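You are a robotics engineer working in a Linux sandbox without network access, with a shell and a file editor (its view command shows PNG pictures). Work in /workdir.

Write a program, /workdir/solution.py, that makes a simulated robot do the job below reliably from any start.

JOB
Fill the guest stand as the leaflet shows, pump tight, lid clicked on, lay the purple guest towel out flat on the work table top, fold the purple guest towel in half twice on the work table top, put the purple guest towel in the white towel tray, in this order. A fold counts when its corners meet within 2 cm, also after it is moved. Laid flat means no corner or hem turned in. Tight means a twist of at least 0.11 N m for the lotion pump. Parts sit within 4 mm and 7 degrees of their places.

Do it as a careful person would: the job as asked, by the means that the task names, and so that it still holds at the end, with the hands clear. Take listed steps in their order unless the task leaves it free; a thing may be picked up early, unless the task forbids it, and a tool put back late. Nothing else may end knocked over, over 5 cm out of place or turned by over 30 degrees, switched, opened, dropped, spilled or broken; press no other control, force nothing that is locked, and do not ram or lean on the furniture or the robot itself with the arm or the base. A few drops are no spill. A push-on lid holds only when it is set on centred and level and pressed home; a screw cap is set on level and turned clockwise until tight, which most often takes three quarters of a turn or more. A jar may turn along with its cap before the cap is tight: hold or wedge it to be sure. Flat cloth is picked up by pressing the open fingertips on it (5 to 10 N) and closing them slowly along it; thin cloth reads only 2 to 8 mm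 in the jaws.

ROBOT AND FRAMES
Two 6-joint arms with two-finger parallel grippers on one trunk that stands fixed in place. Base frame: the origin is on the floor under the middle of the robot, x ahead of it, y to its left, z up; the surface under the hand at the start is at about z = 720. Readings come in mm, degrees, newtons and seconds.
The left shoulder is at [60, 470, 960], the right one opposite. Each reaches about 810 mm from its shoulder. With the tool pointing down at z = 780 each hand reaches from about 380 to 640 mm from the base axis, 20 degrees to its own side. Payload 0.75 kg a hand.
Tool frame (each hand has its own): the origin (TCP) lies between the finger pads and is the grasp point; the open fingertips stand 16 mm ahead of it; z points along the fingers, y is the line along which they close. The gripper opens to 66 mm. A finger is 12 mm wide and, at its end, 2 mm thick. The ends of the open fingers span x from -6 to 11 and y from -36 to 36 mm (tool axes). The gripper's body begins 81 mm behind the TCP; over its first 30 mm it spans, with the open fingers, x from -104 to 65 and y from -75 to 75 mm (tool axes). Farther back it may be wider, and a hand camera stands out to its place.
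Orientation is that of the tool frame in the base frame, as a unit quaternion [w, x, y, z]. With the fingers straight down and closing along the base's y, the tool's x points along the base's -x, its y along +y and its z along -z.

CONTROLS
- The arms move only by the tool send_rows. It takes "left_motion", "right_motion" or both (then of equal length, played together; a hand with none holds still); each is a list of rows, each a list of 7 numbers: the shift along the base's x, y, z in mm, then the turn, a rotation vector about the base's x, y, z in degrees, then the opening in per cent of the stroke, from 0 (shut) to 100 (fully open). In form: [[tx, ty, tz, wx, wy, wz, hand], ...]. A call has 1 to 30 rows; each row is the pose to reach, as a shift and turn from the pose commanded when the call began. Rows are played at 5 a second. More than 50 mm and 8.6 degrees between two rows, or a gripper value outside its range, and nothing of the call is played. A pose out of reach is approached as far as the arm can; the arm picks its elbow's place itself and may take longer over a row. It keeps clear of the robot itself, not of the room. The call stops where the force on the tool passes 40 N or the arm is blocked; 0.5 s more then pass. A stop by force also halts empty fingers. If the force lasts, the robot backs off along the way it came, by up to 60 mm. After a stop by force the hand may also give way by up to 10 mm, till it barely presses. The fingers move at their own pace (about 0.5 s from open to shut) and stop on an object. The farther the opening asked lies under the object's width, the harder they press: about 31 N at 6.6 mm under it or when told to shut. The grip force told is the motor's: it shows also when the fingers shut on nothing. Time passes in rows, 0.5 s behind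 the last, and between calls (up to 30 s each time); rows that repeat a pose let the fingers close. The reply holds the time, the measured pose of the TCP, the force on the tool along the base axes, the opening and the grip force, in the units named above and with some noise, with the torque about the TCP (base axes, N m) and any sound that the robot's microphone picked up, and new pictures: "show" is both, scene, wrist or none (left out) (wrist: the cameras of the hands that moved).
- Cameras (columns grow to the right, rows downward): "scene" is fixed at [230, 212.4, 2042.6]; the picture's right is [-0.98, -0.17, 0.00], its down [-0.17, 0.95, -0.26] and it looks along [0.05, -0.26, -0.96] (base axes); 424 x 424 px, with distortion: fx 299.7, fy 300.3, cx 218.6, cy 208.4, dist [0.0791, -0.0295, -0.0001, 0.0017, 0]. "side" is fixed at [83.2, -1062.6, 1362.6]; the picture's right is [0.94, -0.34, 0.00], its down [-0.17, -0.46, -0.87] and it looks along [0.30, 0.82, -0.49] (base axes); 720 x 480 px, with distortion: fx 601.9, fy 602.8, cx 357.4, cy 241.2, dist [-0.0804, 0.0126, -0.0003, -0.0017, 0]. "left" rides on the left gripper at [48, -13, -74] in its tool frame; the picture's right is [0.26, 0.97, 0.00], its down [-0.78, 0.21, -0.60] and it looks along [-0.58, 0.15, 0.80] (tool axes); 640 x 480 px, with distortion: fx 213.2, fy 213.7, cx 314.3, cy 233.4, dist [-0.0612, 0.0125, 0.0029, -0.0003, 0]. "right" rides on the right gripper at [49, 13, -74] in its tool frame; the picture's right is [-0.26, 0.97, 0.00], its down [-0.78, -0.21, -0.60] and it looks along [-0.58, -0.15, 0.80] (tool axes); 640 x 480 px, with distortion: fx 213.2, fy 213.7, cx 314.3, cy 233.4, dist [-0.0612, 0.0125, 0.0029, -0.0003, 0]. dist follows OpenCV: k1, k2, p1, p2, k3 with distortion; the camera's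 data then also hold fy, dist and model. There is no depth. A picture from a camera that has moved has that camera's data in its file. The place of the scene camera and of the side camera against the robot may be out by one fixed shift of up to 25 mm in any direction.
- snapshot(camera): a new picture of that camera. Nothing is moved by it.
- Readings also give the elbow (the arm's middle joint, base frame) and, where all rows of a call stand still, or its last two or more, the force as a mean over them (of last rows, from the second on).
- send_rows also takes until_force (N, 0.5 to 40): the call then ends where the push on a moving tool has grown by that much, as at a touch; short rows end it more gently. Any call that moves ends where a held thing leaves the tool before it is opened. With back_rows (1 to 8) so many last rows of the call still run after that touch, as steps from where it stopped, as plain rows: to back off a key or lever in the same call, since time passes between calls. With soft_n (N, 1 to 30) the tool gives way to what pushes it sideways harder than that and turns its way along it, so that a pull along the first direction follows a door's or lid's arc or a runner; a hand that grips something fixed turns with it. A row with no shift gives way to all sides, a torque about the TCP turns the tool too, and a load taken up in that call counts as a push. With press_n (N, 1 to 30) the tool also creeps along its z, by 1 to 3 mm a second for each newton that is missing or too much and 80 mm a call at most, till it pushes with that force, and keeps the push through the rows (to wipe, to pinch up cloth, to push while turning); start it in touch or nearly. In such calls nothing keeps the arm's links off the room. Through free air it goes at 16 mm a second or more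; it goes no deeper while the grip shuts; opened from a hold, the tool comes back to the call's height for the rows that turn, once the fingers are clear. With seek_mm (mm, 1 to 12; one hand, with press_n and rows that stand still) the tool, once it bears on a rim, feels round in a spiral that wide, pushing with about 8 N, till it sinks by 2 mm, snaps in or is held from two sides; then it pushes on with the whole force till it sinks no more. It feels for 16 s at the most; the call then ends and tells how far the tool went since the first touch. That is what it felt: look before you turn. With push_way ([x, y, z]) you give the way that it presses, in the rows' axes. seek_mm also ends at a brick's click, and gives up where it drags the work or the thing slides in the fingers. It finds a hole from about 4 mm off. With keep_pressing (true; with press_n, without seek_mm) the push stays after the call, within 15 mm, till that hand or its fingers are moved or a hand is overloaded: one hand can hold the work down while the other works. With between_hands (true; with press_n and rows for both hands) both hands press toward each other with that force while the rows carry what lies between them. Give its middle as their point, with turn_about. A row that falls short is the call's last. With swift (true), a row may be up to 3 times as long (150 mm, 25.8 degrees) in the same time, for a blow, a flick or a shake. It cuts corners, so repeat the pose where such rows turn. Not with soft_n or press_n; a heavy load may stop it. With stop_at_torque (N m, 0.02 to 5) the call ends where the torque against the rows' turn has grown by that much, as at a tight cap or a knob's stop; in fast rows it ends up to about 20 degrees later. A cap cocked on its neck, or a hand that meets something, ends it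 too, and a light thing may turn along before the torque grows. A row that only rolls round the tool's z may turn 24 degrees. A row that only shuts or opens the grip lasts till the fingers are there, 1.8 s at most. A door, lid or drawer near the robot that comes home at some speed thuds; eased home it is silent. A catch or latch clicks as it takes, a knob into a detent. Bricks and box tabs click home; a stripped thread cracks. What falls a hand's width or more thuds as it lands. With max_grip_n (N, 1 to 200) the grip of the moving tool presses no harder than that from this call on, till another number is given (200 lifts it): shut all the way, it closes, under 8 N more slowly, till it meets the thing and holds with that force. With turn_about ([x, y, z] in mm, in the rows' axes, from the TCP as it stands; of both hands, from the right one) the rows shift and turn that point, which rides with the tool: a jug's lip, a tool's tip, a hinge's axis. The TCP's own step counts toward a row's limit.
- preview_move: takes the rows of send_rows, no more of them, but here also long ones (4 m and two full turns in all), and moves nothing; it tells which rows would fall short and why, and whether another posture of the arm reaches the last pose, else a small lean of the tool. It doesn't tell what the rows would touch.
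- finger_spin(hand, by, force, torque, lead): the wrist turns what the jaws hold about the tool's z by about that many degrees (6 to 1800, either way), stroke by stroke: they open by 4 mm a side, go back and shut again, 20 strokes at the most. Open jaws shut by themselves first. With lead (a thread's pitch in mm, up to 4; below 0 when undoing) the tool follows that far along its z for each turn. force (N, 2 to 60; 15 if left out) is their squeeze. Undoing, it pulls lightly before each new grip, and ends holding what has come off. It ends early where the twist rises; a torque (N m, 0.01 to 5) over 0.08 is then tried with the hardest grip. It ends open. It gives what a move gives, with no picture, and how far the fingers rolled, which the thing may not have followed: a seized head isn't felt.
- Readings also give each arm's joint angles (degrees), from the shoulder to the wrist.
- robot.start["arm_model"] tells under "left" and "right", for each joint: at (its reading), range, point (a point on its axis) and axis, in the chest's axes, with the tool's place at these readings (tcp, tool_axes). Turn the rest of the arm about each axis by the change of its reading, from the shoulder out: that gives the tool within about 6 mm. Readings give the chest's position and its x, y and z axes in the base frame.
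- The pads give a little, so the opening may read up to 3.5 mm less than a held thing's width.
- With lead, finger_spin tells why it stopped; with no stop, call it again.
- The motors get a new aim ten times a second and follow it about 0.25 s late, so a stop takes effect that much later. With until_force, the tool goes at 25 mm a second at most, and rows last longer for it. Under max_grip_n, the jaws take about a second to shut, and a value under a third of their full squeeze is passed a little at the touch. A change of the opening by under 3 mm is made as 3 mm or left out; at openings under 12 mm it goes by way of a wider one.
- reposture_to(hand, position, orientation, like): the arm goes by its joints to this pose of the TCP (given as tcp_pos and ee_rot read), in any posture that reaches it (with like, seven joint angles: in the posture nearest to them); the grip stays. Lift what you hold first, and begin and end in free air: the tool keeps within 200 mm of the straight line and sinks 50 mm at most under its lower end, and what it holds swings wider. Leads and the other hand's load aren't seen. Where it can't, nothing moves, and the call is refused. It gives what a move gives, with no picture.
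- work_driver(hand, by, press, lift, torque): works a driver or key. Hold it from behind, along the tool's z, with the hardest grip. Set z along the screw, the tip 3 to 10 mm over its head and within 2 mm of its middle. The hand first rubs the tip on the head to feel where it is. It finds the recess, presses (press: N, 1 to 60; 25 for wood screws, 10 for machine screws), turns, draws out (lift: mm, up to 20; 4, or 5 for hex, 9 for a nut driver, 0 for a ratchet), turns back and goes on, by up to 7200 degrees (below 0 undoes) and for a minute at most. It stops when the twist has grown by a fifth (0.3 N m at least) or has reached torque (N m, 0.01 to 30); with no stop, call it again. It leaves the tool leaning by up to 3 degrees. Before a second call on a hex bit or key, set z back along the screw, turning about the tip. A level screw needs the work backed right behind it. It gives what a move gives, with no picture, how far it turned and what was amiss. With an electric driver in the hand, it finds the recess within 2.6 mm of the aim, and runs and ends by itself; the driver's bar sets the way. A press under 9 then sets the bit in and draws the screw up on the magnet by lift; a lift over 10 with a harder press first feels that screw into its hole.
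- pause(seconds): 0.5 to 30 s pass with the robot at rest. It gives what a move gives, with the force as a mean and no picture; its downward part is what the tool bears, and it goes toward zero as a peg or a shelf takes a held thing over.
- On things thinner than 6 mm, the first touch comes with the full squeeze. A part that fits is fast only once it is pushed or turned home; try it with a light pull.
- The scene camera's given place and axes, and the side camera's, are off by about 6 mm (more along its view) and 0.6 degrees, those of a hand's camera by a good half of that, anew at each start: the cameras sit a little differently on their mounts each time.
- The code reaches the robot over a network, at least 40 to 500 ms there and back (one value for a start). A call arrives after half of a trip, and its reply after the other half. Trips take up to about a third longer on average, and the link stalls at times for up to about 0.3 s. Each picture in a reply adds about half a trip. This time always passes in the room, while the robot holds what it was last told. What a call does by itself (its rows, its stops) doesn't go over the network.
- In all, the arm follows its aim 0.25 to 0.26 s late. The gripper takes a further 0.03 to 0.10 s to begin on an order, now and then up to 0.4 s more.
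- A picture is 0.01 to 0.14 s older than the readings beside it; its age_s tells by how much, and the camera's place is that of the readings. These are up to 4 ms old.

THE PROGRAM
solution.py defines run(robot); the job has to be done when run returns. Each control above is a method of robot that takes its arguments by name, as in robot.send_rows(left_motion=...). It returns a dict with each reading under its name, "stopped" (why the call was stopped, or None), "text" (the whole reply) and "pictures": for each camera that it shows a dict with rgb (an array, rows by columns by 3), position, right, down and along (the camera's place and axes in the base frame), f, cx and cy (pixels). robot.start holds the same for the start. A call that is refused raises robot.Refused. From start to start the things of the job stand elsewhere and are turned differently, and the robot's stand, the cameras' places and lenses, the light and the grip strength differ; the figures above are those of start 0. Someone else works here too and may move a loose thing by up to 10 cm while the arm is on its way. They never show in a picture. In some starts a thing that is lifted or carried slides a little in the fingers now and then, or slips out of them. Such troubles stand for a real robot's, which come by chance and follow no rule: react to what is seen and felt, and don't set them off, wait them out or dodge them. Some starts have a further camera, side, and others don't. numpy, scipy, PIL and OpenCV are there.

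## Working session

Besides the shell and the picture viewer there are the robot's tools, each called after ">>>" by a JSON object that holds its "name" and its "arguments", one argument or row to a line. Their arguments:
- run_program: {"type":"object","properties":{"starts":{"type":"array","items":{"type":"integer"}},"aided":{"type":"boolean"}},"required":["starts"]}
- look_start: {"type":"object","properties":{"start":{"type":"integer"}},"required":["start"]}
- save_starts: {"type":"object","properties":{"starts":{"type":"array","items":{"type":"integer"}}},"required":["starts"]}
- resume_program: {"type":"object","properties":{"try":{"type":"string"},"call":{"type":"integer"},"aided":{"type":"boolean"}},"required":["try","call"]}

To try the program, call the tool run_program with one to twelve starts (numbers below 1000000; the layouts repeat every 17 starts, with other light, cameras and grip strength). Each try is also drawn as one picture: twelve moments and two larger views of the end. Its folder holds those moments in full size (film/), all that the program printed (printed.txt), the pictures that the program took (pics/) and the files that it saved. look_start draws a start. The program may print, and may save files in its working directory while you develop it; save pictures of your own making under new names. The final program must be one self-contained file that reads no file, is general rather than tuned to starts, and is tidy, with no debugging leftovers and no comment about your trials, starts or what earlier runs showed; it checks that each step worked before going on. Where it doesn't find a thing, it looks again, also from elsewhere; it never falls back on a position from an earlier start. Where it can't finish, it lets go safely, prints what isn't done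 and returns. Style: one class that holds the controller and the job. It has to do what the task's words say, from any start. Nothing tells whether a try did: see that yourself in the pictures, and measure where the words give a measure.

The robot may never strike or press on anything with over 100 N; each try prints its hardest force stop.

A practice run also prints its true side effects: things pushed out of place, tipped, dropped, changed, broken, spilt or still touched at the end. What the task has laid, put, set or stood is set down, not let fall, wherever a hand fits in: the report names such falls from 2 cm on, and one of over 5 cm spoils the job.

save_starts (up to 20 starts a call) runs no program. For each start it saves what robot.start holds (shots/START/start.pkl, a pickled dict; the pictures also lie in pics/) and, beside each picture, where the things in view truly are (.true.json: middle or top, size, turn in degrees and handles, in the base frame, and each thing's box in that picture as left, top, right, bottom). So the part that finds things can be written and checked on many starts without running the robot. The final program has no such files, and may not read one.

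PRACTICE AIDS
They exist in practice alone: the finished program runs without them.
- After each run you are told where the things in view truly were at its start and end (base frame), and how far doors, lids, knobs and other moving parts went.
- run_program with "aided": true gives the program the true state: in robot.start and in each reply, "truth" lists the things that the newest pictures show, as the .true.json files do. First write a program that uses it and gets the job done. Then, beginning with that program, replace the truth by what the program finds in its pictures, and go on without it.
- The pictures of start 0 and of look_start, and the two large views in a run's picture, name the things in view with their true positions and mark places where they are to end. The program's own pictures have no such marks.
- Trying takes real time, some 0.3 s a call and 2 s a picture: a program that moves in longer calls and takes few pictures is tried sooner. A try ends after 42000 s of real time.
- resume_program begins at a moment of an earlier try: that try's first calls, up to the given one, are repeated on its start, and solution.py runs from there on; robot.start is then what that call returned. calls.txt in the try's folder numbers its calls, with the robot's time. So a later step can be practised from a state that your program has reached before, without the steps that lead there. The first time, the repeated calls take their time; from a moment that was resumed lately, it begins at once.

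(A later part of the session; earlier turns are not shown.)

>>> {"name": "run_program", "arguments": {
  "starts": [34,35,36,37,38,39,40,41,42,43,44,45],
  "aided": true
}}

```text
start 34: the program ran to its end; ended at 1247 s after 538 calls; force stops 0; side effects: none; picture: runs/054_start34/film.png
truly, at the start (base frame, mm): guest stand middle [510.0, -390.0, 745.0], turned -90.0 degrees; round soap dish middle [369.0, -325.0, 739.0], turned -94.0 degrees; round rose soap middle [304.0, -321.0, 736.0], turned -94.0 degrees; tooth mug middle [365.0, -398.0, 763.0], turned -94.0 degrees; guest toothbrush middle [263.0, -408.0, 736.0], turned -4.0 degrees; lotion flask middle [301.0, -378.0, 763.0], turned -94.0 degrees; cotton wool pot middle [302.0, -439.0, 745.0], turned -94.0 degrees; lotion pump middle [351.0, -479.0, 759.0], turned -94.0 degrees; wooden pot lid middle [478.0, -442.0, 756.0], turned -90.0 degrees; purple guest towel middle [426.0, -70.0, 739.0], its own corners [[344.0, 19.0, 724.0], [419.0, -93.0, 723.0], [344.0, -180.0, 723.0], [556.0, -42.0, 723.0]], 30% lying open; work table top top [600.0, -38.0, 720.0], turned -90.0 degrees; guest towel tray top [456.0, 278.0, 725.0], turned -85.0 degrees; toiletries tray middle [317.0, -397.0, 745.0], turned -94.0 degrees; white towel tray middle [456.0, 278.0, 735.0], turned -85.0 degrees
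truly, at the end (base frame, mm): guest stand middle [508.0, -390.0, 745.0], turned -91.0 degrees; round soap dish middle [476.0, -347.0, 744.0], turned -97.0 degrees; round rose soap middle [475.0, -348.0, 760.0], turned -105.0 degrees; tooth mug middle [537.0, -394.0, 768.0], turned -79.0 degrees; guest toothbrush middle [541.0, -472.0, 807.0], turned -91.0 degrees; lotion flask middle [540.0, -320.0, 768.0], turned 136.0 degrees; cotton wool pot middle [476.0, -441.0, 750.0], turned -60.0 degrees; lotion pump middle [535.0, -319.0, 795.0], turned -93.0 degrees; wooden pot lid middle [476.0, -441.0, 774.0], turned 40.0 degrees; purple guest towel middle [460.0, 277.0, 738.0], its own corners [[395.0, 189.0, 739.0], [394.0, 200.0, 734.0], [393.0, 199.0, 728.0], [393.0, 194.0, 751.0]], 26% lying open; work table top top [600.0, -38.0, 720.0], turned -90.0 degrees; guest towel tray top [456.0, 278.0, 725.0], turned -85.0 degrees; toiletries tray middle [317.0, -397.0, 745.0], turned -94.0 degrees; white towel tray middle [456.0, 278.0, 735.0], turned -85.0 degrees
the right arm was stopped: stopped in row 8 (right hand): the held thing left the tool; the commanded pose is now the measured one; trying again
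the dish has tipped in the fingers; trying again
a corner of the towel could not be taken
a corner of the towel could not be taken

start 35: the program ran to its end; ended at 939 s after 427 calls; force stops 1, the hardest at 40 N; side effects: none; picture: runs/054_start35/film.png
truly, at the start (base frame, mm): guest stand middle [510.0, -390.0, 745.0], turned -90.0 degrees; round soap dish middle [375.0, -315.0, 739.0], turned -90.0 degrees; round rose soap middle [310.0, -315.0, 736.0], turned -90.0 degrees; tooth mug middle [376.0, -388.0, 763.0], turned -90.0 degrees; guest toothbrush middle [275.0, -406.0, 736.0], turned 0.0 degrees; lotion flask middle [311.0, -372.0, 763.0], turned -90.0 degrees; cotton wool pot middle [316.0, -433.0, 745.0], turned -90.0 degrees; lotion pump middle [368.0, -470.0, 759.0], turned -90.0 degrees; wooden pot lid middle [478.0, -442.0, 756.0], turned -90.0 degrees; purple guest towel middle [426.0, -70.0, 739.0], its own corners [[344.0, 19.0, 724.0], [419.0, -93.0, 723.0], [344.0, -180.0, 723.0], [556.0, -42.0, 723.0]], 30% lying open; work table top top [600.0, -38.0, 720.0], turned -90.0 degrees; guest towel tray top [403.0, 280.0, 725.0], turned -89.0 degrees; toiletries tray middle [328.0, -390.0, 745.0], turned -90.0 degrees; white towel tray middle [403.0, 280.0, 735.0], turned -89.0 degrees
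truly, at the end (base frame, mm): guest stand middle [508.0, -391.0, 745.0], turned -89.0 degrees; round soap dish middle [473.0, -351.0, 744.0], turned -100.0 degrees; round rose soap middle [475.0, -349.0, 760.0], turned -100.0 degrees; tooth mug middle [537.0, -394.0, 768.0], turned -89.0 degrees; guest toothbrush middle [544.0, -468.0, 807.0], turned -89.0 degrees; lotion flask middle [538.0, -321.0, 768.0], turned 174.0 degrees; cotton wool pot middle [478.0, -444.0, 750.0], turned -61.0 degrees; lotion pump middle [533.0, -321.0, 795.0], turned -91.0 degrees; wooden pot lid middle [478.0, -444.0, 774.0], turned 44.0 degrees; purple guest towel middle [408.0, 292.0, 738.0], its own corners [[327.0, 219.0, 743.0], [336.0, 212.0, 736.0], [339.0, 220.0, 728.0], [335.0, 214.0, 750.0]], 25% lying open; work table top top [600.0, -38.0, 720.0], turned -90.0 degrees; guest towel tray top [403.0, 280.0, 725.0], turned -89.0 degrees; toiletries tray middle [328.0, -390.0, 745.0], turned -90.0 degrees; white towel tray middle [403.0, 280.0, 735.0], turned -89.0 degrees
the right arm was stopped: stopped in row 6 (right hand): the held thing left the tool; the commanded pose is now the measured one; trying again
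the right arm was stopped: stopped in row 6 (right hand): the held thing left the tool; the commanded pose is now the measured one; trying again

start 36: the program ran to its end; ended at 1032 s after 443 calls; force stops 0; side effects: none; picture: runs/054_start36/film.png
truly, at the start (base frame, mm): guest stand middle [510.0, -440.0, 745.0], turned -90.0 degrees; round soap dish middle [373.0, -387.0, 739.0], turned -94.0 degrees; round rose soap middle [309.0, -383.0, 736.0], turned -94.0 degrees; tooth mug middle [369.0, -460.0, 763.0], turned -94.0 degrees; guest toothbrush middle [267.0, -470.0, 736.0], turned -4.0 degrees; lotion flask middle [305.0, -440.0, 763.0], turned -94.0 degrees; cotton wool pot middle [306.0, -501.0, 745.0], turned -94.0 degrees; lotion pump middle [355.0, -542.0, 759.0], turned -94.0 degrees; wooden pot lid middle [478.0, -492.0, 756.0], turned -90.0 degrees; purple guest towel middle [426.0, -120.0, 739.0], its own corners [[344.0, -31.0, 724.0], [419.0, -143.0, 723.0], [344.0, -230.0, 723.0], [556.0, -91.0, 723.0]], 30% lying open; work table top top [600.0, -88.0, 720.0], turned -90.0 degrees; guest towel tray top [414.0, 246.0, 725.0], turned -57.0 degrees; muddy handkerchief middle [98.0, -832.0, 761.0], its own corners [[217.0, -752.0, 761.0], [24.0, -712.0, 761.0], [-17.0, -907.0, 761.0], [176.0, -946.0, 761.0]], 100% lying open; damp guest towel middle [453.0, -872.0, 775.0], its own corners [[544.0, -841.0, 763.0], [444.0, -786.0, 763.0], [295.0, -964.0, 763.0], [549.0, -978.0, 764.0]], 49% lying open; washing up bowl middle [50.0, -1120.0, 820.0], turned -180.0 degrees; white towel tray middle [414.0, 246.0, 735.0], turned -57.0 degrees
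truly, at the end (base frame, mm): guest stand middle [510.0, -440.0, 745.0], turned -90.0 degrees; round soap dish middle [476.0, -397.0, 744.0], turned -105.0 degrees; round rose soap middle [476.0, -399.0, 760.0], turned -104.0 degrees; tooth mug middle [537.0, -442.0, 768.0], turned -95.0 degrees; guest toothbrush middle [546.0, -517.0, 807.0], turned -90.0 degrees; lotion flask middle [541.0, -370.0, 768.0], turned -27.0 degrees; cotton wool pot middle [478.0, -491.0, 750.0], turned -54.0 degrees; lotion pump middle [536.0, -370.0, 795.0], turned -91.0 degrees; wooden pot lid middle [478.0, -491.0, 774.0], turned 45.0 degrees; purple guest towel middle [424.0, 253.0, 737.0], its own corners [[322.0, 251.0, 742.0], [320.0, 268.0, 738.0], [319.0, 267.0, 728.0], [317.0, 275.0, 745.0]], 27% lying open; work table top top [600.0, -88.0, 720.0], turned -90.0 degrees; guest towel tray top [414.0, 246.0, 725.0], turned -57.0 degrees; toiletries tray middle [321.0, -459.0, 745.0], turned -94.0 degrees; white towel tray middle [414.0, 246.0, 735.0], turned -57.0 degrees
truly, parts that move: shipping carton left bottom flap turns from 90 (shut) to 0 (open) degrees: 0 at the start, 0 to 0 on the way, 0 at the end; shipping carton front bottom flap turns from 90 (shut) to 0 (open) degrees: 0 at the start, 0 to 0 on the way, 0 at the end

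start 37: the program ran to its end; ended at 1210 s after 502 calls; force stops 0; side effects: none; picture: runs/054_start37/film.png
truly, at the start (base frame, mm): guest stand middle [510.0, -340.0, 745.0], turned -90.0 degrees; round soap dish middle [367.0, -277.0, 739.0], turned -89.0 degrees; round rose soap middle [302.0, -278.0, 736.0], turned -89.0 degrees; tooth mug middle [369.0, -350.0, 763.0], turned -89.0 degrees; guest toothbrush middle [268.0, -369.0, 736.0], turned 1.0 degrees; lotion flask middle [304.0, -335.0, 763.0], turned -89.0 degrees; cotton wool pot middle [310.0, -396.0, 745.0], turned -89.0 degrees; lotion pump middle [362.0, -432.0, 759.0], turned -89.0 degrees; wooden pot lid middle [478.0, -392.0, 756.0], turned -90.0 degrees; purple guest towel middle [426.0, -20.0, 739.0], its own corners [[344.0, 69.0, 724.0], [419.0, -43.0, 723.0], [344.0, -130.0, 723.0], [556.0, 8.0, 723.0]], 30% lying open; work table top top [600.0, 12.0, 720.0], turned -90.0 degrees; guest towel tray top [449.0, 334.0, 725.0], turned -99.0 degrees; toiletries tray middle [321.0, -353.0, 745.0], turned -89.0 degrees; white towel tray middle [449.0, 334.0, 735.0], turned -99.0 degrees
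truly, at the end (base frame, mm): guest stand middle [510.0, -340.0, 745.0], turned -90.0 degrees; round soap dish middle [477.0, -298.0, 744.0], turned -89.0 degrees; round rose soap middle [476.0, -298.0, 760.0], turned -89.0 degrees; tooth mug middle [539.0, -343.0, 768.0], turned -88.0 degrees; guest toothbrush middle [545.0, -417.0, 807.0], turned -90.0 degrees; lotion flask middle [540.0, -269.0, 768.0], turned -131.0 degrees; cotton wool pot middle [479.0, -391.0, 750.0], turned -57.0 degrees; lotion pump middle [535.0, -269.0, 796.0], turned -90.0 degrees; wooden pot lid middle [479.0, -391.0, 774.0], turned 43.0 degrees; purple guest towel middle [445.0, 333.0, 737.0], its own corners [[352.0, 287.0, 752.0], [358.0, 267.0, 729.0], [358.0, 274.0, 735.0], [367.0, 262.0, 740.0]], 27% lying open; work table top top [600.0, 12.0, 720.0], turned -90.0 degrees; guest towel tray top [449.0, 335.0, 725.0], turned -99.0 degrees; toiletries tray middle [321.0, -353.0, 745.0], turned -89.0 degrees; white towel tray middle [449.0, 335.0, 735.0], turned -99.0 degrees
the pot would not go into its place; trying again
a corner of the towel could not be taken
a corner of the towel could not be taken
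a corner of the towel could not be taken
a corner of the towel could not be taken

start 38: the program ran to its end; ended at 1098 s after 412 calls; force stops 0; side effects: none; picture: runs/054_start38/film.png
truly, at the start (base frame, mm): guest stand middle [460.0, -390.0, 745.0], turned -90.0 degrees; round soap dish middle [309.0, -333.0, 739.0], turned -85.0 degrees; round rose soap middle [244.0, -338.0, 736.0], turned -85.0 degrees; tooth mug middle [316.0, -406.0, 763.0], turned -85.0 degrees; guest toothbrush middle [217.0, -432.0, 736.0], turned 5.0 degrees; lotion flask middle [250.0, -395.0, 763.0], turned -85.0 degrees; cotton wool pot middle [260.0, -455.0, 745.0], turned -85.0 degrees; lotion pump middle [314.0, -488.0, 759.0], turned -85.0 degrees; wooden pot lid middle [428.0, -442.0, 756.0], turned -90.0 degrees; purple guest towel middle [376.0, -70.0, 739.0], its own corners [[294.0, 19.0, 724.0], [369.0, -93.0, 723.0], [294.0, -180.0, 723.0], [506.0, -42.0, 723.0]], 30% lying open; work table top top [550.0, -38.0, 720.0], turned -90.0 degrees; guest towel tray top [352.0, 260.0, 725.0], turned -85.0 degrees; toiletries tray middle [268.0, -412.0, 745.0], turned -85.0 degrees; white towel tray middle [352.0, 260.0, 735.0], turned -85.0 degrees
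truly, at the end (base frame, mm): guest stand middle [459.0, -390.0, 745.0], turned -90.0 degrees; round soap dish middle [424.0, -348.0, 744.0], turned -84.0 degrees; round rose soap middle [425.0, -348.0, 760.0], turned -75.0 degrees; tooth mug middle [486.0, -393.0, 768.0], turned -85.0 degrees; guest toothbrush middle [493.0, -468.0, 807.0], turned -90.0 degrees; lotion flask middle [490.0, -320.0, 768.0], turned -125.0 degrees; cotton wool pot middle [427.0, -442.0, 750.0], turned 73.0 degrees; lotion pump middle [484.0, -319.0, 796.0], turned -92.0 degrees; wooden pot lid middle [427.0, -442.0, 774.0], turned 63.0 degrees; purple guest towel middle [351.0, 261.0, 737.0], its own corners [[294.0, 164.0, 739.0], [285.0, 178.0, 733.0], [287.0, 183.0, 728.0], [292.0, 172.0, 750.0]], 27% lying open; work table top top [550.0, -38.0, 720.0], turned -90.0 degrees; guest towel tray top [352.0, 260.0, 725.0], turned -85.0 degrees; white towel tray middle [352.0, 260.0, 735.0], turned -85.0 degrees; toiletries tray middle [269.0, -412.0, 745.0], turned -85.0 degrees
truly, parts that move: shipping carton front bottom flap turns from 90 (shut) to 0 (open) degrees: 0 at the start, 0 to 0 on the way, 0 at the end; shipping carton left bottom flap turns from 90 (shut) to 0 (open) degrees: 0 at the start, 0 to 0 on the way, 0 at the end
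a corner of the towel could not be taken

start 39: the program ran to its end; ended at 902 s after 360 calls; force stops 0; side effects: none; picture: runs/054_start39/film.png
truly, at the start (base frame, mm): guest stand middle [460.0, -390.0, 745.0], turned -90.0 degrees; round soap dish middle [325.0, -315.0, 739.0], turned -90.0 degrees; round rose soap middle [260.0, -315.0, 736.0], turned -90.0 degrees; tooth mug middle [326.0, -388.0, 763.0], turned -90.0 degrees; guest toothbrush middle [225.0, -406.0, 736.0], turned 0.0 degrees; lotion flask middle [261.0, -372.0, 763.0], turned -90.0 degrees; cotton wool pot middle [266.0, -433.0, 745.0], turned -90.0 degrees; lotion pump middle [318.0, -470.0, 759.0], turned -90.0 degrees; wooden pot lid middle [428.0, -442.0, 756.0], turned -90.0 degrees; purple guest towel middle [376.0, -70.0, 739.0], its own corners [[294.0, 19.0, 724.0], [369.0, -93.0, 723.0], [294.0, -180.0, 723.0], [506.0, -42.0, 723.0]], 30% lying open; work table top top [550.0, -38.0, 720.0], turned -90.0 degrees; guest towel tray top [403.0, 285.0, 725.0], turned -123.0 degrees; toiletries tray middle [278.0, -390.0, 745.0], turned -90.0 degrees; white towel tray middle [403.0, 285.0, 735.0], turned -123.0 degrees; damp guest towel middle [402.0, -822.0, 775.0], its own corners [[493.0, -791.0, 763.0], [394.0, -736.0, 763.0], [244.0, -914.0, 763.0], [499.0, -928.0, 764.0]], 49% lying open
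truly, at the end (base frame, mm): guest stand middle [460.0, -390.0, 745.0], turned -90.0 degrees; round soap dish middle [425.0, -348.0, 744.0], turned -91.0 degrees; round rose soap middle [425.0, -348.0, 760.0], turned -100.0 degrees; tooth mug middle [489.0, -393.0, 768.0], turned -90.0 degrees; guest toothbrush middle [495.0, -467.0, 807.0], turned -90.0 degrees; lotion flask middle [490.0, -319.0, 768.0], turned -128.0 degrees; cotton wool pot middle [429.0, -441.0, 750.0], turned 158.0 degrees; lotion pump middle [485.0, -319.0, 796.0], turned -90.0 degrees; wooden pot lid middle [429.0, -441.0, 774.0], turned 20.0 degrees; purple guest towel middle [393.0, 282.0, 738.0], its own corners [[297.0, 257.0, 741.0], [291.0, 258.0, 735.0], [289.0, 260.0, 729.0], [291.0, 260.0, 747.0]], 26% lying open; work table top top [550.0, -38.0, 720.0], turned -90.0 degrees; guest towel tray top [403.0, 285.0, 725.0], turned -123.0 degrees; toiletries tray middle [279.0, -390.0, 745.0], turned -90.0 degrees; white towel tray middle [403.0, 285.0, 735.0], turned -123.0 degrees
truly, parts that move: shipping carton left wall turns from 90 (shut) to 0 (open) degrees: 2 at the start, 2 to 2 on the way, 2 at the end; shipping carton left bottom flap turns from 90 (shut) to 0 (open) degrees: 0 at the start, 0 to 0 on the way, 0 at the end; shipping carton left top flap turns from 90 (shut) to 0 (open) degrees: 0 at the start, 0 to 0 on the way, 0 at the end

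start 40: the program ran to its end; ended at 1645 s after 680 calls; force stops 0; side effects: guest towel purple is still touched; picture: runs/054_start40/film.png
truly, at the start (base frame, mm): guest stand middle [560.0, -390.0, 745.0], turned -90.0 degrees; round soap dish middle [416.0, -316.0, 739.0], turned -89.0 degrees; round rose soap middle [351.0, -317.0, 736.0], turned -89.0 degrees; tooth mug middle [419.0, -389.0, 763.0], turned -89.0 degrees; guest toothbrush middle [318.0, -409.0, 736.0], turned 1.0 degrees; lotion flask middle [354.0, -374.0, 763.0], turned -89.0 degrees; cotton wool pot middle [360.0, -435.0, 745.0], turned -89.0 degrees; lotion pump middle [412.0, -471.0, 759.0], turned -89.0 degrees; wooden pot lid middle [528.0, -442.0, 756.0], turned -90.0 degrees; purple guest towel middle [476.0, -70.0, 739.0], its own corners [[394.0, 19.0, 724.0], [469.0, -93.0, 723.0], [394.0, -180.0, 723.0], [606.0, -42.0, 723.0]], 30% lying open; work table top top [650.0, -38.0, 720.0], turned -90.0 degrees; guest towel tray top [455.0, 297.0, 725.0], turned -102.0 degrees; toiletries tray middle [371.0, -392.0, 745.0], turned -89.0 degrees; white towel tray middle [455.0, 297.0, 735.0], turned -102.0 degrees
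truly, at the end (base frame, mm): guest stand middle [559.0, -391.0, 745.0], turned -88.0 degrees; round soap dish middle [525.0, -350.0, 744.0], turned -88.0 degrees; round rose soap middle [523.0, -350.0, 760.0], turned -89.0 degrees; tooth mug middle [588.0, -394.0, 768.0], turned -87.0 degrees; guest toothbrush middle [596.0, -467.0, 807.0], turned -88.0 degrees; lotion flask middle [587.0, -320.0, 768.0], turned -125.0 degrees; cotton wool pot middle [529.0, -444.0, 750.0], turned -34.0 degrees; lotion pump middle [581.0, -320.0, 796.0], turned -90.0 degrees; wooden pot lid middle [529.0, -444.0, 774.0], turned 37.0 degrees; purple guest towel middle [425.0, -62.0, 726.0], its own corners [[538.0, -233.0, 743.0], [533.0, 103.0, 739.0], [290.0, 116.0, 723.0], [301.0, -240.0, 730.0]], 94% lying open; work table top top [650.0, -38.0, 720.0], turned -90.0 degrees; guest towel tray top [455.0, 297.0, 725.0], turned -102.0 degrees; white towel tray middle [455.0, 297.0, 735.0], turned -102.0 degrees; toiletries tray middle [371.0, -392.0, 745.0], turned -89.0 degrees; guest stand leaflet middle [928.0, -230.0, 853.0], turned -92.0 degrees
a corner of the towel could not be taken
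a corner of the towel could not be taken
CAPPED

start 41: the program ran to its end; ended at 1500 s after 593 calls; force stops 0; side effects: none; picture: runs/054_start41/film.png
truly, at the start (base frame, mm): guest stand middle [560.0, -390.0, 745.0], turned -90.0 degrees; round soap dish middle [412.0, -334.0, 739.0], turned -89.0 degrees; round rose soap middle [347.0, -336.0, 736.0], turned -89.0 degrees; tooth mug middle [415.0, -407.0, 763.0], turned -89.0 degrees; guest toothbrush middle [314.0, -427.0, 736.0], turned 1.0 degrees; lotion flask middle [349.0, -393.0, 763.0], turned -89.0 degrees; cotton wool pot middle [356.0, -454.0, 745.0], turned -89.0 degrees; lotion pump middle [408.0, -489.0, 759.0], turned -89.0 degrees; wooden pot lid middle [528.0, -442.0, 756.0], turned -90.0 degrees; purple guest towel middle [476.0, -70.0, 739.0], its own corners [[394.0, 19.0, 724.0], [469.0, -93.0, 723.0], [394.0, -180.0, 723.0], [606.0, -42.0, 723.0]], 30% lying open; work table top top [650.0, -38.0, 720.0], turned -90.0 degrees; guest towel tray top [488.0, 303.0, 725.0], turned -114.0 degrees; toiletries tray middle [367.0, -410.0, 745.0], turned -89.0 degrees; white towel tray middle [488.0, 303.0, 735.0], turned -114.0 degrees
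truly, at the end (base frame, mm): guest stand middle [560.0, -390.0, 745.0], turned -90.0 degrees; round soap dish middle [525.0, -349.0, 744.0], turned -89.0 degrees; round rose soap middle [525.0, -348.0, 760.0], turned -88.0 degrees; tooth mug middle [588.0, -392.0, 768.0], turned -89.0 degrees; guest toothbrush middle [595.0, -468.0, 807.0], turned -90.0 degrees; lotion flask middle [590.0, -319.0, 768.0], turned -119.0 degrees; cotton wool pot middle [529.0, -442.0, 750.0], turned -34.0 degrees; lotion pump middle [585.0, -319.0, 796.0], turned -93.0 degrees; wooden pot lid middle [529.0, -442.0, 774.0], turned 38.0 degrees; purple guest towel middle [487.0, 296.0, 737.0], its own corners [[395.0, 248.0, 729.0], [397.0, 246.0, 743.0], [400.0, 234.0, 741.0], [392.0, 244.0, 738.0]], 26% lying open; work table top top [650.0, -38.0, 720.0], turned -90.0 degrees; guest towel tray top [488.0, 303.0, 725.0], turned -114.0 degrees; toiletries tray middle [367.0, -410.0, 745.0], turned -89.0 degrees; white towel tray middle [488.0, 303.0, 735.0], turned -114.0 degrees
the right arm was stopped: the way is out of reach
the right arm was stopped: the way is out of reach
a corner of the towel could not be taken
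a corner of the towel could not be taken

start 42: the program ran to its end; ended at 1531 s after 568 calls; force stops 0; side effects: none; picture: runs/054_start42/film.png
truly, at the start (base frame, mm): guest stand middle [510.0, -390.0, 745.0], turned -90.0 degrees; round soap dish middle [375.0, -315.0, 739.0], turned -90.0 degrees; round rose soap middle [310.0, -315.0, 736.0], turned -90.0 degrees; tooth mug middle [376.0, -388.0, 763.0], turned -90.0 degrees; guest toothbrush middle [275.0, -406.0, 736.0], turned 0.0 degrees; lotion flask middle [311.0, -372.0, 763.0], turned -90.0 degrees; cotton wool pot middle [316.0, -433.0, 745.0], turned -90.0 degrees; lotion pump middle [368.0, -470.0, 759.0], turned -90.0 degrees; wooden pot lid middle [478.0, -442.0, 756.0], turned -90.0 degrees; purple guest towel middle [426.0, -70.0, 739.0], its own corners [[344.0, 19.0, 724.0], [419.0, -93.0, 723.0], [344.0, -180.0, 723.0], [556.0, -42.0, 723.0]], 30% lying open; work table top top [600.0, -38.0, 720.0], turned -90.0 degrees; guest towel tray top [421.0, 283.0, 725.0], turned -73.0 degrees; toiletries tray middle [328.0, -390.0, 745.0], turned -90.0 degrees; white towel tray middle [421.0, 283.0, 735.0], turned -73.0 degrees
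truly, at the end (base frame, mm): guest stand middle [510.0, -390.0, 745.0], turned -90.0 degrees; round soap dish middle [476.0, -348.0, 744.0], turned -90.0 degrees; round rose soap middle [474.0, -349.0, 760.0], turned -100.0 degrees; tooth mug middle [538.0, -392.0, 768.0], turned -90.0 degrees; guest toothbrush middle [546.0, -468.0, 807.0], turned -90.0 degrees; lotion flask middle [539.0, -321.0, 768.0], turned -38.0 degrees; cotton wool pot middle [479.0, -443.0, 750.0], turned -59.0 degrees; lotion pump middle [534.0, -321.0, 795.0], turned -93.0 degrees; wooden pot lid middle [479.0, -443.0, 774.0], turned 41.0 degrees; purple guest towel middle [430.0, 280.0, 737.0], its own corners [[375.0, 193.0, 748.0], [383.0, 188.0, 728.0], [383.0, 184.0, 733.0], [381.0, 179.0, 739.0]], 27% lying open; work table top top [600.0, -38.0, 720.0], turned -90.0 degrees; guest towel tray top [421.0, 283.0, 725.0], turned -73.0 degrees; toiletries tray middle [328.0, -390.0, 745.0], turned -90.0 degrees; white towel tray middle [421.0, 283.0, 735.0], turned -73.0 degrees
the towel slipped
a corner of the towel could not be taken

start 43: the program ran to its end; ended at 952 s after 438 calls; force stops 0; side effects: none; picture: runs/054_start43/film.png
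truly, at the start (base frame, mm): guest stand middle [510.0, -390.0, 745.0], turned -90.0 degrees; round soap dish middle [366.0, -333.0, 739.0], turned -91.0 degrees; round rose soap middle [301.0, -332.0, 736.0], turned -91.0 degrees; tooth mug middle [366.0, -406.0, 763.0], turned -91.0 degrees; guest toothbrush middle [265.0, -422.0, 736.0], turned -1.0 degrees; lotion flask middle [301.0, -389.0, 763.0], turned -91.0 degrees; cotton wool pot middle [305.0, -450.0, 745.0], turned -91.0 degrees; lotion pump middle [356.0, -488.0, 759.0], turned -91.0 degrees; wooden pot lid middle [478.0, -442.0, 756.0], turned -90.0 degrees; purple guest towel middle [426.0, -70.0, 739.0], its own corners [[344.0, 19.0, 724.0], [419.0, -93.0, 723.0], [344.0, -180.0, 723.0], [556.0, -42.0, 723.0]], 30% lying open; work table top top [600.0, -38.0, 720.0], turned -90.0 degrees; guest towel tray top [431.0, 292.0, 725.0], turned -78.0 degrees; toiletries tray middle [318.0, -407.0, 745.0], turned -91.0 degrees; white towel tray middle [431.0, 292.0, 735.0], turned -78.0 degrees
truly, at the end (base frame, mm): guest stand middle [510.0, -390.0, 745.0], turned -90.0 degrees; round soap dish middle [475.0, -348.0, 744.0], turned -101.0 degrees; round rose soap middle [472.0, -350.0, 760.0], turned -101.0 degrees; tooth mug middle [539.0, -394.0, 768.0], turned -92.0 degrees; guest toothbrush middle [547.0, -472.0, 807.0], turned -88.0 degrees; lotion flask middle [539.0, -321.0, 768.0], turned 146.0 degrees; cotton wool pot middle [479.0, -442.0, 750.0], turned -61.0 degrees; lotion pump middle [533.0, -321.0, 796.0], turned -90.0 degrees; wooden pot lid middle [479.0, -442.0, 774.0], turned 47.0 degrees; purple guest towel middle [441.0, 298.0, 738.0], its own corners [[379.0, 210.0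, 740.0], [385.0, 207.0, 736.0], [384.0, 211.0, 728.0], [381.0, 217.0, 756.0]], 26% lying open; work table top top [600.0, -38.0, 720.0], turned -90.0 degrees; guest towel tray top [431.0, 292.0, 725.0], turned -78.0 degrees; toiletries tray middle [318.0, -407.0, 745.0], turned -91.0 degrees; white towel tray middle [431.0, 292.0, 735.0], turned -78.0 degrees

start 44: the program ran to its end; ended at 735 s after 329 calls; force stops 0; side effects: none; picture: runs/054_start44/film.png
truly, at the start (base frame, mm): guest stand middle [589.0, -392.0, 745.0], turned -87.0 degrees; round soap dish middle [425.0, -315.0, 739.0], turned -90.0 degrees; round rose soap middle [360.0, -315.0, 736.0], turned -90.0 degrees; tooth mug middle [426.0, -388.0, 763.0], turned -90.0 degrees; guest toothbrush middle [325.0, -406.0, 736.0], turned 0.0 degrees; lotion flask middle [361.0, -372.0, 763.0], turned -90.0 degrees; cotton wool pot middle [366.0, -433.0, 745.0], turned -90.0 degrees; lotion pump middle [418.0, -470.0, 759.0], turned -90.0 degrees; wooden pot lid middle [559.0, -445.0, 756.0], turned -87.0 degrees; purple guest towel middle [476.0, -70.0, 739.0], its own corners [[394.0, 19.0, 724.0], [469.0, -93.0, 723.0], [394.0, -180.0, 723.0], [606.0, -42.0, 723.0]], 30% lying open; work table top top [650.0, -38.0, 720.0], turned -90.0 degrees; guest towel tray top [466.0, 252.0, 725.0], turned -73.0 degrees; toiletries tray middle [378.0, -390.0, 745.0], turned -90.0 degrees; white towel tray middle [466.0, 252.0, 735.0], turned -73.0 degrees
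truly, at the end (base frame, mm): guest stand middle [589.0, -392.0, 745.0], turned -87.0 degrees; round soap dish middle [553.0, -351.0, 744.0], turned -90.0 degrees; round rose soap middle [551.0, -352.0, 760.0], turned -107.0 degrees; tooth mug middle [618.0, -392.0, 768.0], turned -90.0 degrees; guest toothbrush middle [629.0, -468.0, 807.0], turned -87.0 degrees; lotion flask middle [616.0, -320.0, 768.0], turned -123.0 degrees; cotton wool pot middle [560.0, -444.0, 750.0], turned -42.0 degrees; lotion pump middle [610.0, -320.0, 795.0], turned -91.0 degrees; wooden pot lid middle [560.0, -444.0, 774.0], turned 40.0 degrees; purple guest towel middle [449.0, -73.0, 725.0], its own corners [[324.0, 62.0, 723.0], [587.0, 80.0, 725.0], [632.0, -190.0, 727.0], [279.0, -195.0, 726.0]], 86% lying open; work table top top [650.0, -38.0, 720.0], turned -90.0 degrees; guest towel tray top [466.0, 252.0, 725.0], turned -73.0 degrees; white towel tray middle [466.0, 252.0, 735.0], turned -73.0 degrees; toiletries tray middle [378.0, -390.0, 745.0], turned -90.0 degrees; shipping carton middle [595.0, 375.0, 522.0], turned -90.0 degrees; shipping carton front bottom flap middle [506.0, 375.0, 522.0], turned to 0.0 degrees (shut 90.0, open 0.0)
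truly, parts that move: shipping carton front bottom flap turns from 90 (shut) to 0 (open) degrees: 0 at the start, 0 to 0 on the way, 0 at the end; shipping carton left bottom flap turns from 90 (shut) to 0 (open) degrees: 0 at the start, 0 to 0 on the way, 0 at the end; shipping carton front top flap turns from 90 (shut) to 0 (open) degrees: 0 at the start, 0 to 0 on the way, 0 at the end
the right arm was stopped: the way is out of reach
the right arm was stopped: the way is out of reach; trying again
Given up: the right arm was stopped: the way is out of reach. Not done: lay the towel out and fold it twice, put the towel in its tray.
the right arm was stopped: the way is out of reach
the left arm was stopped: the way is out of reach

start 45: the program ran to its end; ended at 908 s after 344 calls; force stops 0; side effects: none; picture: runs/054_start45/film.png
truly, at the start (base frame, mm): guest stand middle [460.0, -390.0, 745.0], turned -90.0 degrees; round soap dish middle [325.0, -315.0, 739.0], turned -90.0 degrees; round rose soap middle [260.0, -315.0, 736.0], turned -90.0 degrees; tooth mug middle [326.0, -388.0, 763.0], turned -90.0 degrees; guest toothbrush middle [225.0, -406.0, 736.0], turned 0.0 degrees; lotion flask middle [261.0, -372.0, 763.0], turned -90.0 degrees; cotton wool pot middle [266.0, -433.0, 745.0], turned -90.0 degrees; lotion pump middle [318.0, -470.0, 759.0], turned -90.0 degrees; wooden pot lid middle [428.0, -442.0, 756.0], turned -90.0 degrees; purple guest towel middle [376.0, -70.0, 739.0], its own corners [[294.0, 19.0, 724.0], [369.0, -93.0, 723.0], [294.0, -180.0, 723.0], [506.0, -42.0, 723.0]], 30% lying open; work table top top [550.0, -38.0, 720.0], turned -90.0 degrees; guest towel tray top [408.0, 295.0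, 725.0], turned -93.0 degrees; toiletries tray middle [278.0, -390.0, 745.0], turned -90.0 degrees; white towel tray middle [408.0, 295.0, 735.0], turned -93.0 degrees
truly, at the end (base frame, mm): guest stand middle [461.0, -390.0, 745.0], turned -90.0 degrees; round soap dish middle [428.0, -348.0, 744.0], turned -101.0 degrees; round rose soap middle [426.0, -349.0, 760.0], turned -100.0 degrees; tooth mug middle [490.0, -393.0, 768.0], turned -89.0 degrees; guest toothbrush middle [496.0, -467.0, 807.0], turned -90.0 degrees; lotion flask middle [491.0, -319.0, 768.0], turned -138.0 degrees; cotton wool pot middle [430.0, -442.0, 750.0], turned 50.0 degrees; lotion pump middle [486.0, -319.0, 795.0], turned -89.0 degrees; wooden pot lid middle [430.0, -442.0, 774.0], turned 61.0 degrees; purple guest towel middle [406.0, 290.0, 737.0], its own corners [[338.0, 205.0, 746.0], [337.0, 215.0, 728.0], [345.0, 209.0, 733.0], [338.0, 200.0, 739.0]], 26% lying open; work table top top [550.0, -38.0, 720.0], turned -90.0 degrees; guest towel tray top [408.0, 295.0, 725.0], turned -93.0 degrees; toiletries tray middle [278.0, -390.0, 745.0], turned -90.0 degrees; white towel tray middle [408.0, 295.0, 735.0], turned -93.0 degrees
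```

```bash
cd /workdir/dev; for s in $(seq 34 45); do echo -n "$s: "; grep -E "^(NOTE (bite|slid|short|deep|end|near)|FOLDED|TRAY|  folded|  length|  closed [0-9.]+$|NOTE stowed|  strip)" ../runs/054_start$s/log.txt | awk '/^  closed/{c=$2;next} /length/{printf "L%.0f ",$2;next} /FOLDED/{printf "FOLDED %s ",$3;next} /TRAY/{printf "gap %s TRAY %s ",c,$3;next} /folded/{printf "len %.0f ",$2;next} {sub("NOTE ","");printf "%s ",$0}'; echo; done
```

```text
34: L320 L344 L348 L349 deep [15.5 15.4]   strip [363.7 142.5] 0.95 slid -8 slid 0 short 2 len 181 FOLDED 10.0 bite 34 gap 9.4 TRAY 11.0 stowed [186. 144.] [ 79.7 100.2 720. ] 
35: L288 L323 L344 deep [ 7.5 -2.8]   strip [369.3 140.2] 0.89 slid -4 slid 8 short 5 len 178 FOLDED 13.0 bite 44 gap 8.4 TRAY 12.0 stowed [177.7 148.5] [ 84.1 107.6 720. ] 
36: L282 L325 L370 deep [5.5 7.2]   strip [362.2 138.4] 0.94 slid -4 slid 1 short 3 len 182 FOLDED 19.0 bite 44 gap 8.8 TRAY 25.0 stowed [180.6 153.1] [105.   79.5 720. ] 
37: L391 L263 L297 deep [14.2 16.4]   strip [358.5 146.6] 0.93 slid 4 slid 10 short 7 len 183 FOLDED 14.0 bite 34 gap 8.2 TRAY 29.0 stowed [182.6 148.2] [ 92.8  97.3 720. ] 
38: L312 L359 L348 L348 deep [16.2 13.4] near corner unseen right   strip [363.3 139. ] 0.96 slid -6 slid 3 short 1 len 183 FOLDED 19.0 bite 34 gap 9.0 TRAY 20.0 stowed [188.8 144.8] [ 73.5  95.9 720. ] 
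39: L309 L374 L380 deep [12.6 13.2]   strip [358.  139.5] 0.94 slid 3 slid 8 short 6 len 178 FOLDED 10.0 bite 34 gap 7.8 TRAY 9.0 stowed [174.5 144.4] [ 81.8 101.1 720. ] 
40: L405 L399 L367 L375 L366 L362 L374 L360 L371 L375 L368 L370 L365 
41: L409 L290 L281 L268 L389 L336 L366 deep [-6.1 14.4]   strip [357.2 137.6] 0.97 slid -3 slid 9 short 9 len 184 FOLDED 10.0 bite 34 gap 8.8 TRAY 15.0 stowed [186.6 144.8] [ 79.7 101.8 720. ] 
42: L319 L275 L387 L276 L336 L293 L241 L326 deep [14.9 15.8]   strip [369.1 139. ] 0.95 slid -8 slid 7 short 9 len 182 FOLDED 18.0 bite 34 gap 8.4 TRAY 15.0 stowed [185.1 148.4] [ 87.9 106.3 720. ] 
43: L407 L360 deep [15.3 -0.2]   strip [366.2 138.4] 0.95 slid -4 slid 7 short 10 len 178 FOLDED 8.0 bite 44 gap 9.1 TRAY 11.0 stowed [177.9 143.4] [ 91.5 102.5 720. ] 
44: L404 L265 
45: L281 L363 deep [10.3 -4.8]   strip [368.5 139. ] 0.96 slid -1 slid 4 short 1 len 186 FOLDED 15.0 bite 34 gap 9.5 TRAY 15.0 stowed [186. 144.] [ 77.1  98.7 720. ] 
```

```bash
cd /workdir/dev && sed -n '/== find the towel tray/,$p' ../runs/054_start44/log.txt | cut -c1-260 | tail -24; grep -B3 -A1 "STOP" ../runs/054_start41/log.txt | grep -B3 -A1 "out of reach" | cut -c1-260; cat t65.py
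```

```text
    led 297 [-4.1 -7.1 -0.9] [-2.6  4.1 -0.1]
  span 250 2.6 2.6 2.3
taut [-50, -50] 239 298 (298) [[421, 50, 1041], [471, 51, 748], [467, -217, 748], [453, -195, 1050]] 0.14 1078.0 gap 2.6 2.3
    led 299 [-1.1 -0.6  5.8] [-1.4  2.  -0.7]
    led 302 [ 5.5 -1.6 -2.1] [ 4.8 -6.3  0.4]
    led 303 [ 2.8  3.  -3.9] [-1.2 -2.3 -1.4]
    led 304 [ 0.6  2.1 -0.3] [-0.7  0.6  0.2]
  length 264.6267313169279
outline 0.87 [([275, -203], 79, 5), ([629, -202], 90, 3), ([587, 74], 93, 3), ([318, 58], 91, 5)]
seen 309 (309) [[324, 62, 723], [588, 78, 723], [630, -197, 728], [279, -194, 726]] 0.86 756.0 gap 64.1 65.7
  pressed left -5 36 [ 3.2 -1.1  5. ] [-2.1, 2.6, 12.1]
  closed 2.2
  STOP 316 None ['right hand out of reach, approached as far as the arm can: row 15 (row 15: the arm would meet the other arm; short by 51.0 mm and 2.0 degrees)']
  STOP 317 None ['right hand out of reach, approached as far as the arm can: row 1 (row 1: the arm would meet the other arm; short by 5.0 mm and 1.0 degrees)']
  STOP 319 None ['right hand out of reach, approached as far as the arm can: row 1 (row 1: the arm would meet the other arm; short by 4.0 mm and 1.0 degrees)']
  STOP 320 None ['right hand out of reach, approached as far as the arm can: row 1 (row 1: the arm would meet the other arm; short by 4.0 mm and 1.0 degrees)']
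NOTE the right arm was stopped: the way is out of reach 320
  STOP 322 None ['right hand out of reach, approached as far as the arm can: row 1 (row 1: the arm would meet the other arm; short by 4.0 mm and 1.0 degrees)']
  STOP 323 None ['right hand out of reach, approached as far as the arm can: row 1 (row 1: the arm would meet the other arm; short by 4.0 mm and 1.0 degrees)']
NOTE given up the right arm was stopped: the way is out of reach
  STOP 325 None ['right hand out of reach, approached as far as the arm can: row 1 (row 1: the arm would meet the other arm; short by 4.0 mm and 1.0 degrees)']
  STOP 326 None ['right hand out of reach, approached as far as the arm can: row 1 (row 1: the arm would meet the other arm; short by 5.0 mm and 1.0 degrees)']
  STOP 327 None ['left hand out of reach, approached as far as the arm can: row 1 (row 1: the arm would meet the other arm; short by 19.0 mm and 1.0 degrees)']
  STOP 328 None ['left hand out of reach, approached as far as the arm can: row 1 (row 1: the arm would meet the other arm; short by 15.0 mm and 0.0 degrees)']
seen 355 (355) [[287, 83, 723], [584, 76, 723], [589, -203, 723], [244, -176, 720]] 0.89 752.0 gap 63.9 66.0
  pressed left -10 32 [ 2.2 -2.4  4.2] [1.5, 0.2, 10.5]
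  closed 3.7
  STOP 363 None ['right hand out of reach, approached as far as the arm can: row 13 (row 13: the arm would meet the other arm; short by 13.0 mm and 1.0 degrees)']
outline 0.86 [([593, -152], 93, 2), ([516, 110], 96, 5), ([264, 70], 99, 4), ([238, -200], 89, 4)]
seen 373 (373) [[286, 84, 723], [537, 109, 723], [602, -155, 723], [250, -184, 723]] 0.86 754.0 gap 63.9 66.0
  pressed left -156 16 [1.2 0.4 2.4] [-5.2, 5.4, 11.7]
  closed 2.4
  STOP 382 None ['right hand out of reach, approached as far as the arm can: row 11 (row 11: the arm would meet the other arm; short by 9.0 mm and 0.0 degrees)']
outline 0.87 [([595, -140], 91, 3), ([513, 120], 101, 2), ([261, 69], 96, 6), ([243, -202], 92, 4)]
import pickle,sys,numpy as np
np.set_printoptions(suppress=True,precision=0,linewidth=200)
for a in sys.argv[1:]:
    run,lo,hi=a.split(':'); L=pickle.load(open(f'../runs/{run}/log.pkl','rb')); print(a)
    for k in range(int(lo),int(hi)+1):
        l=L['log'][k-1]; r=l['reply']
        for h in('left','right'):
            if h+'_motion' in l['args']:
                m=l['args'][h+'_motion']; print(k,h[0],len(m),np.array(m[-1]),'->',np.array(r[h+'_tcp_pos']),np.array(r[h+'_joint angles'])[[0,1,3,4,5,6]],np.array(r[h+'_force']),[x[:10]+x[48:150] for x in r['text'].split('\n') if ('reach' in x or 'stop' in x) and h in x][:1] or '')
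```

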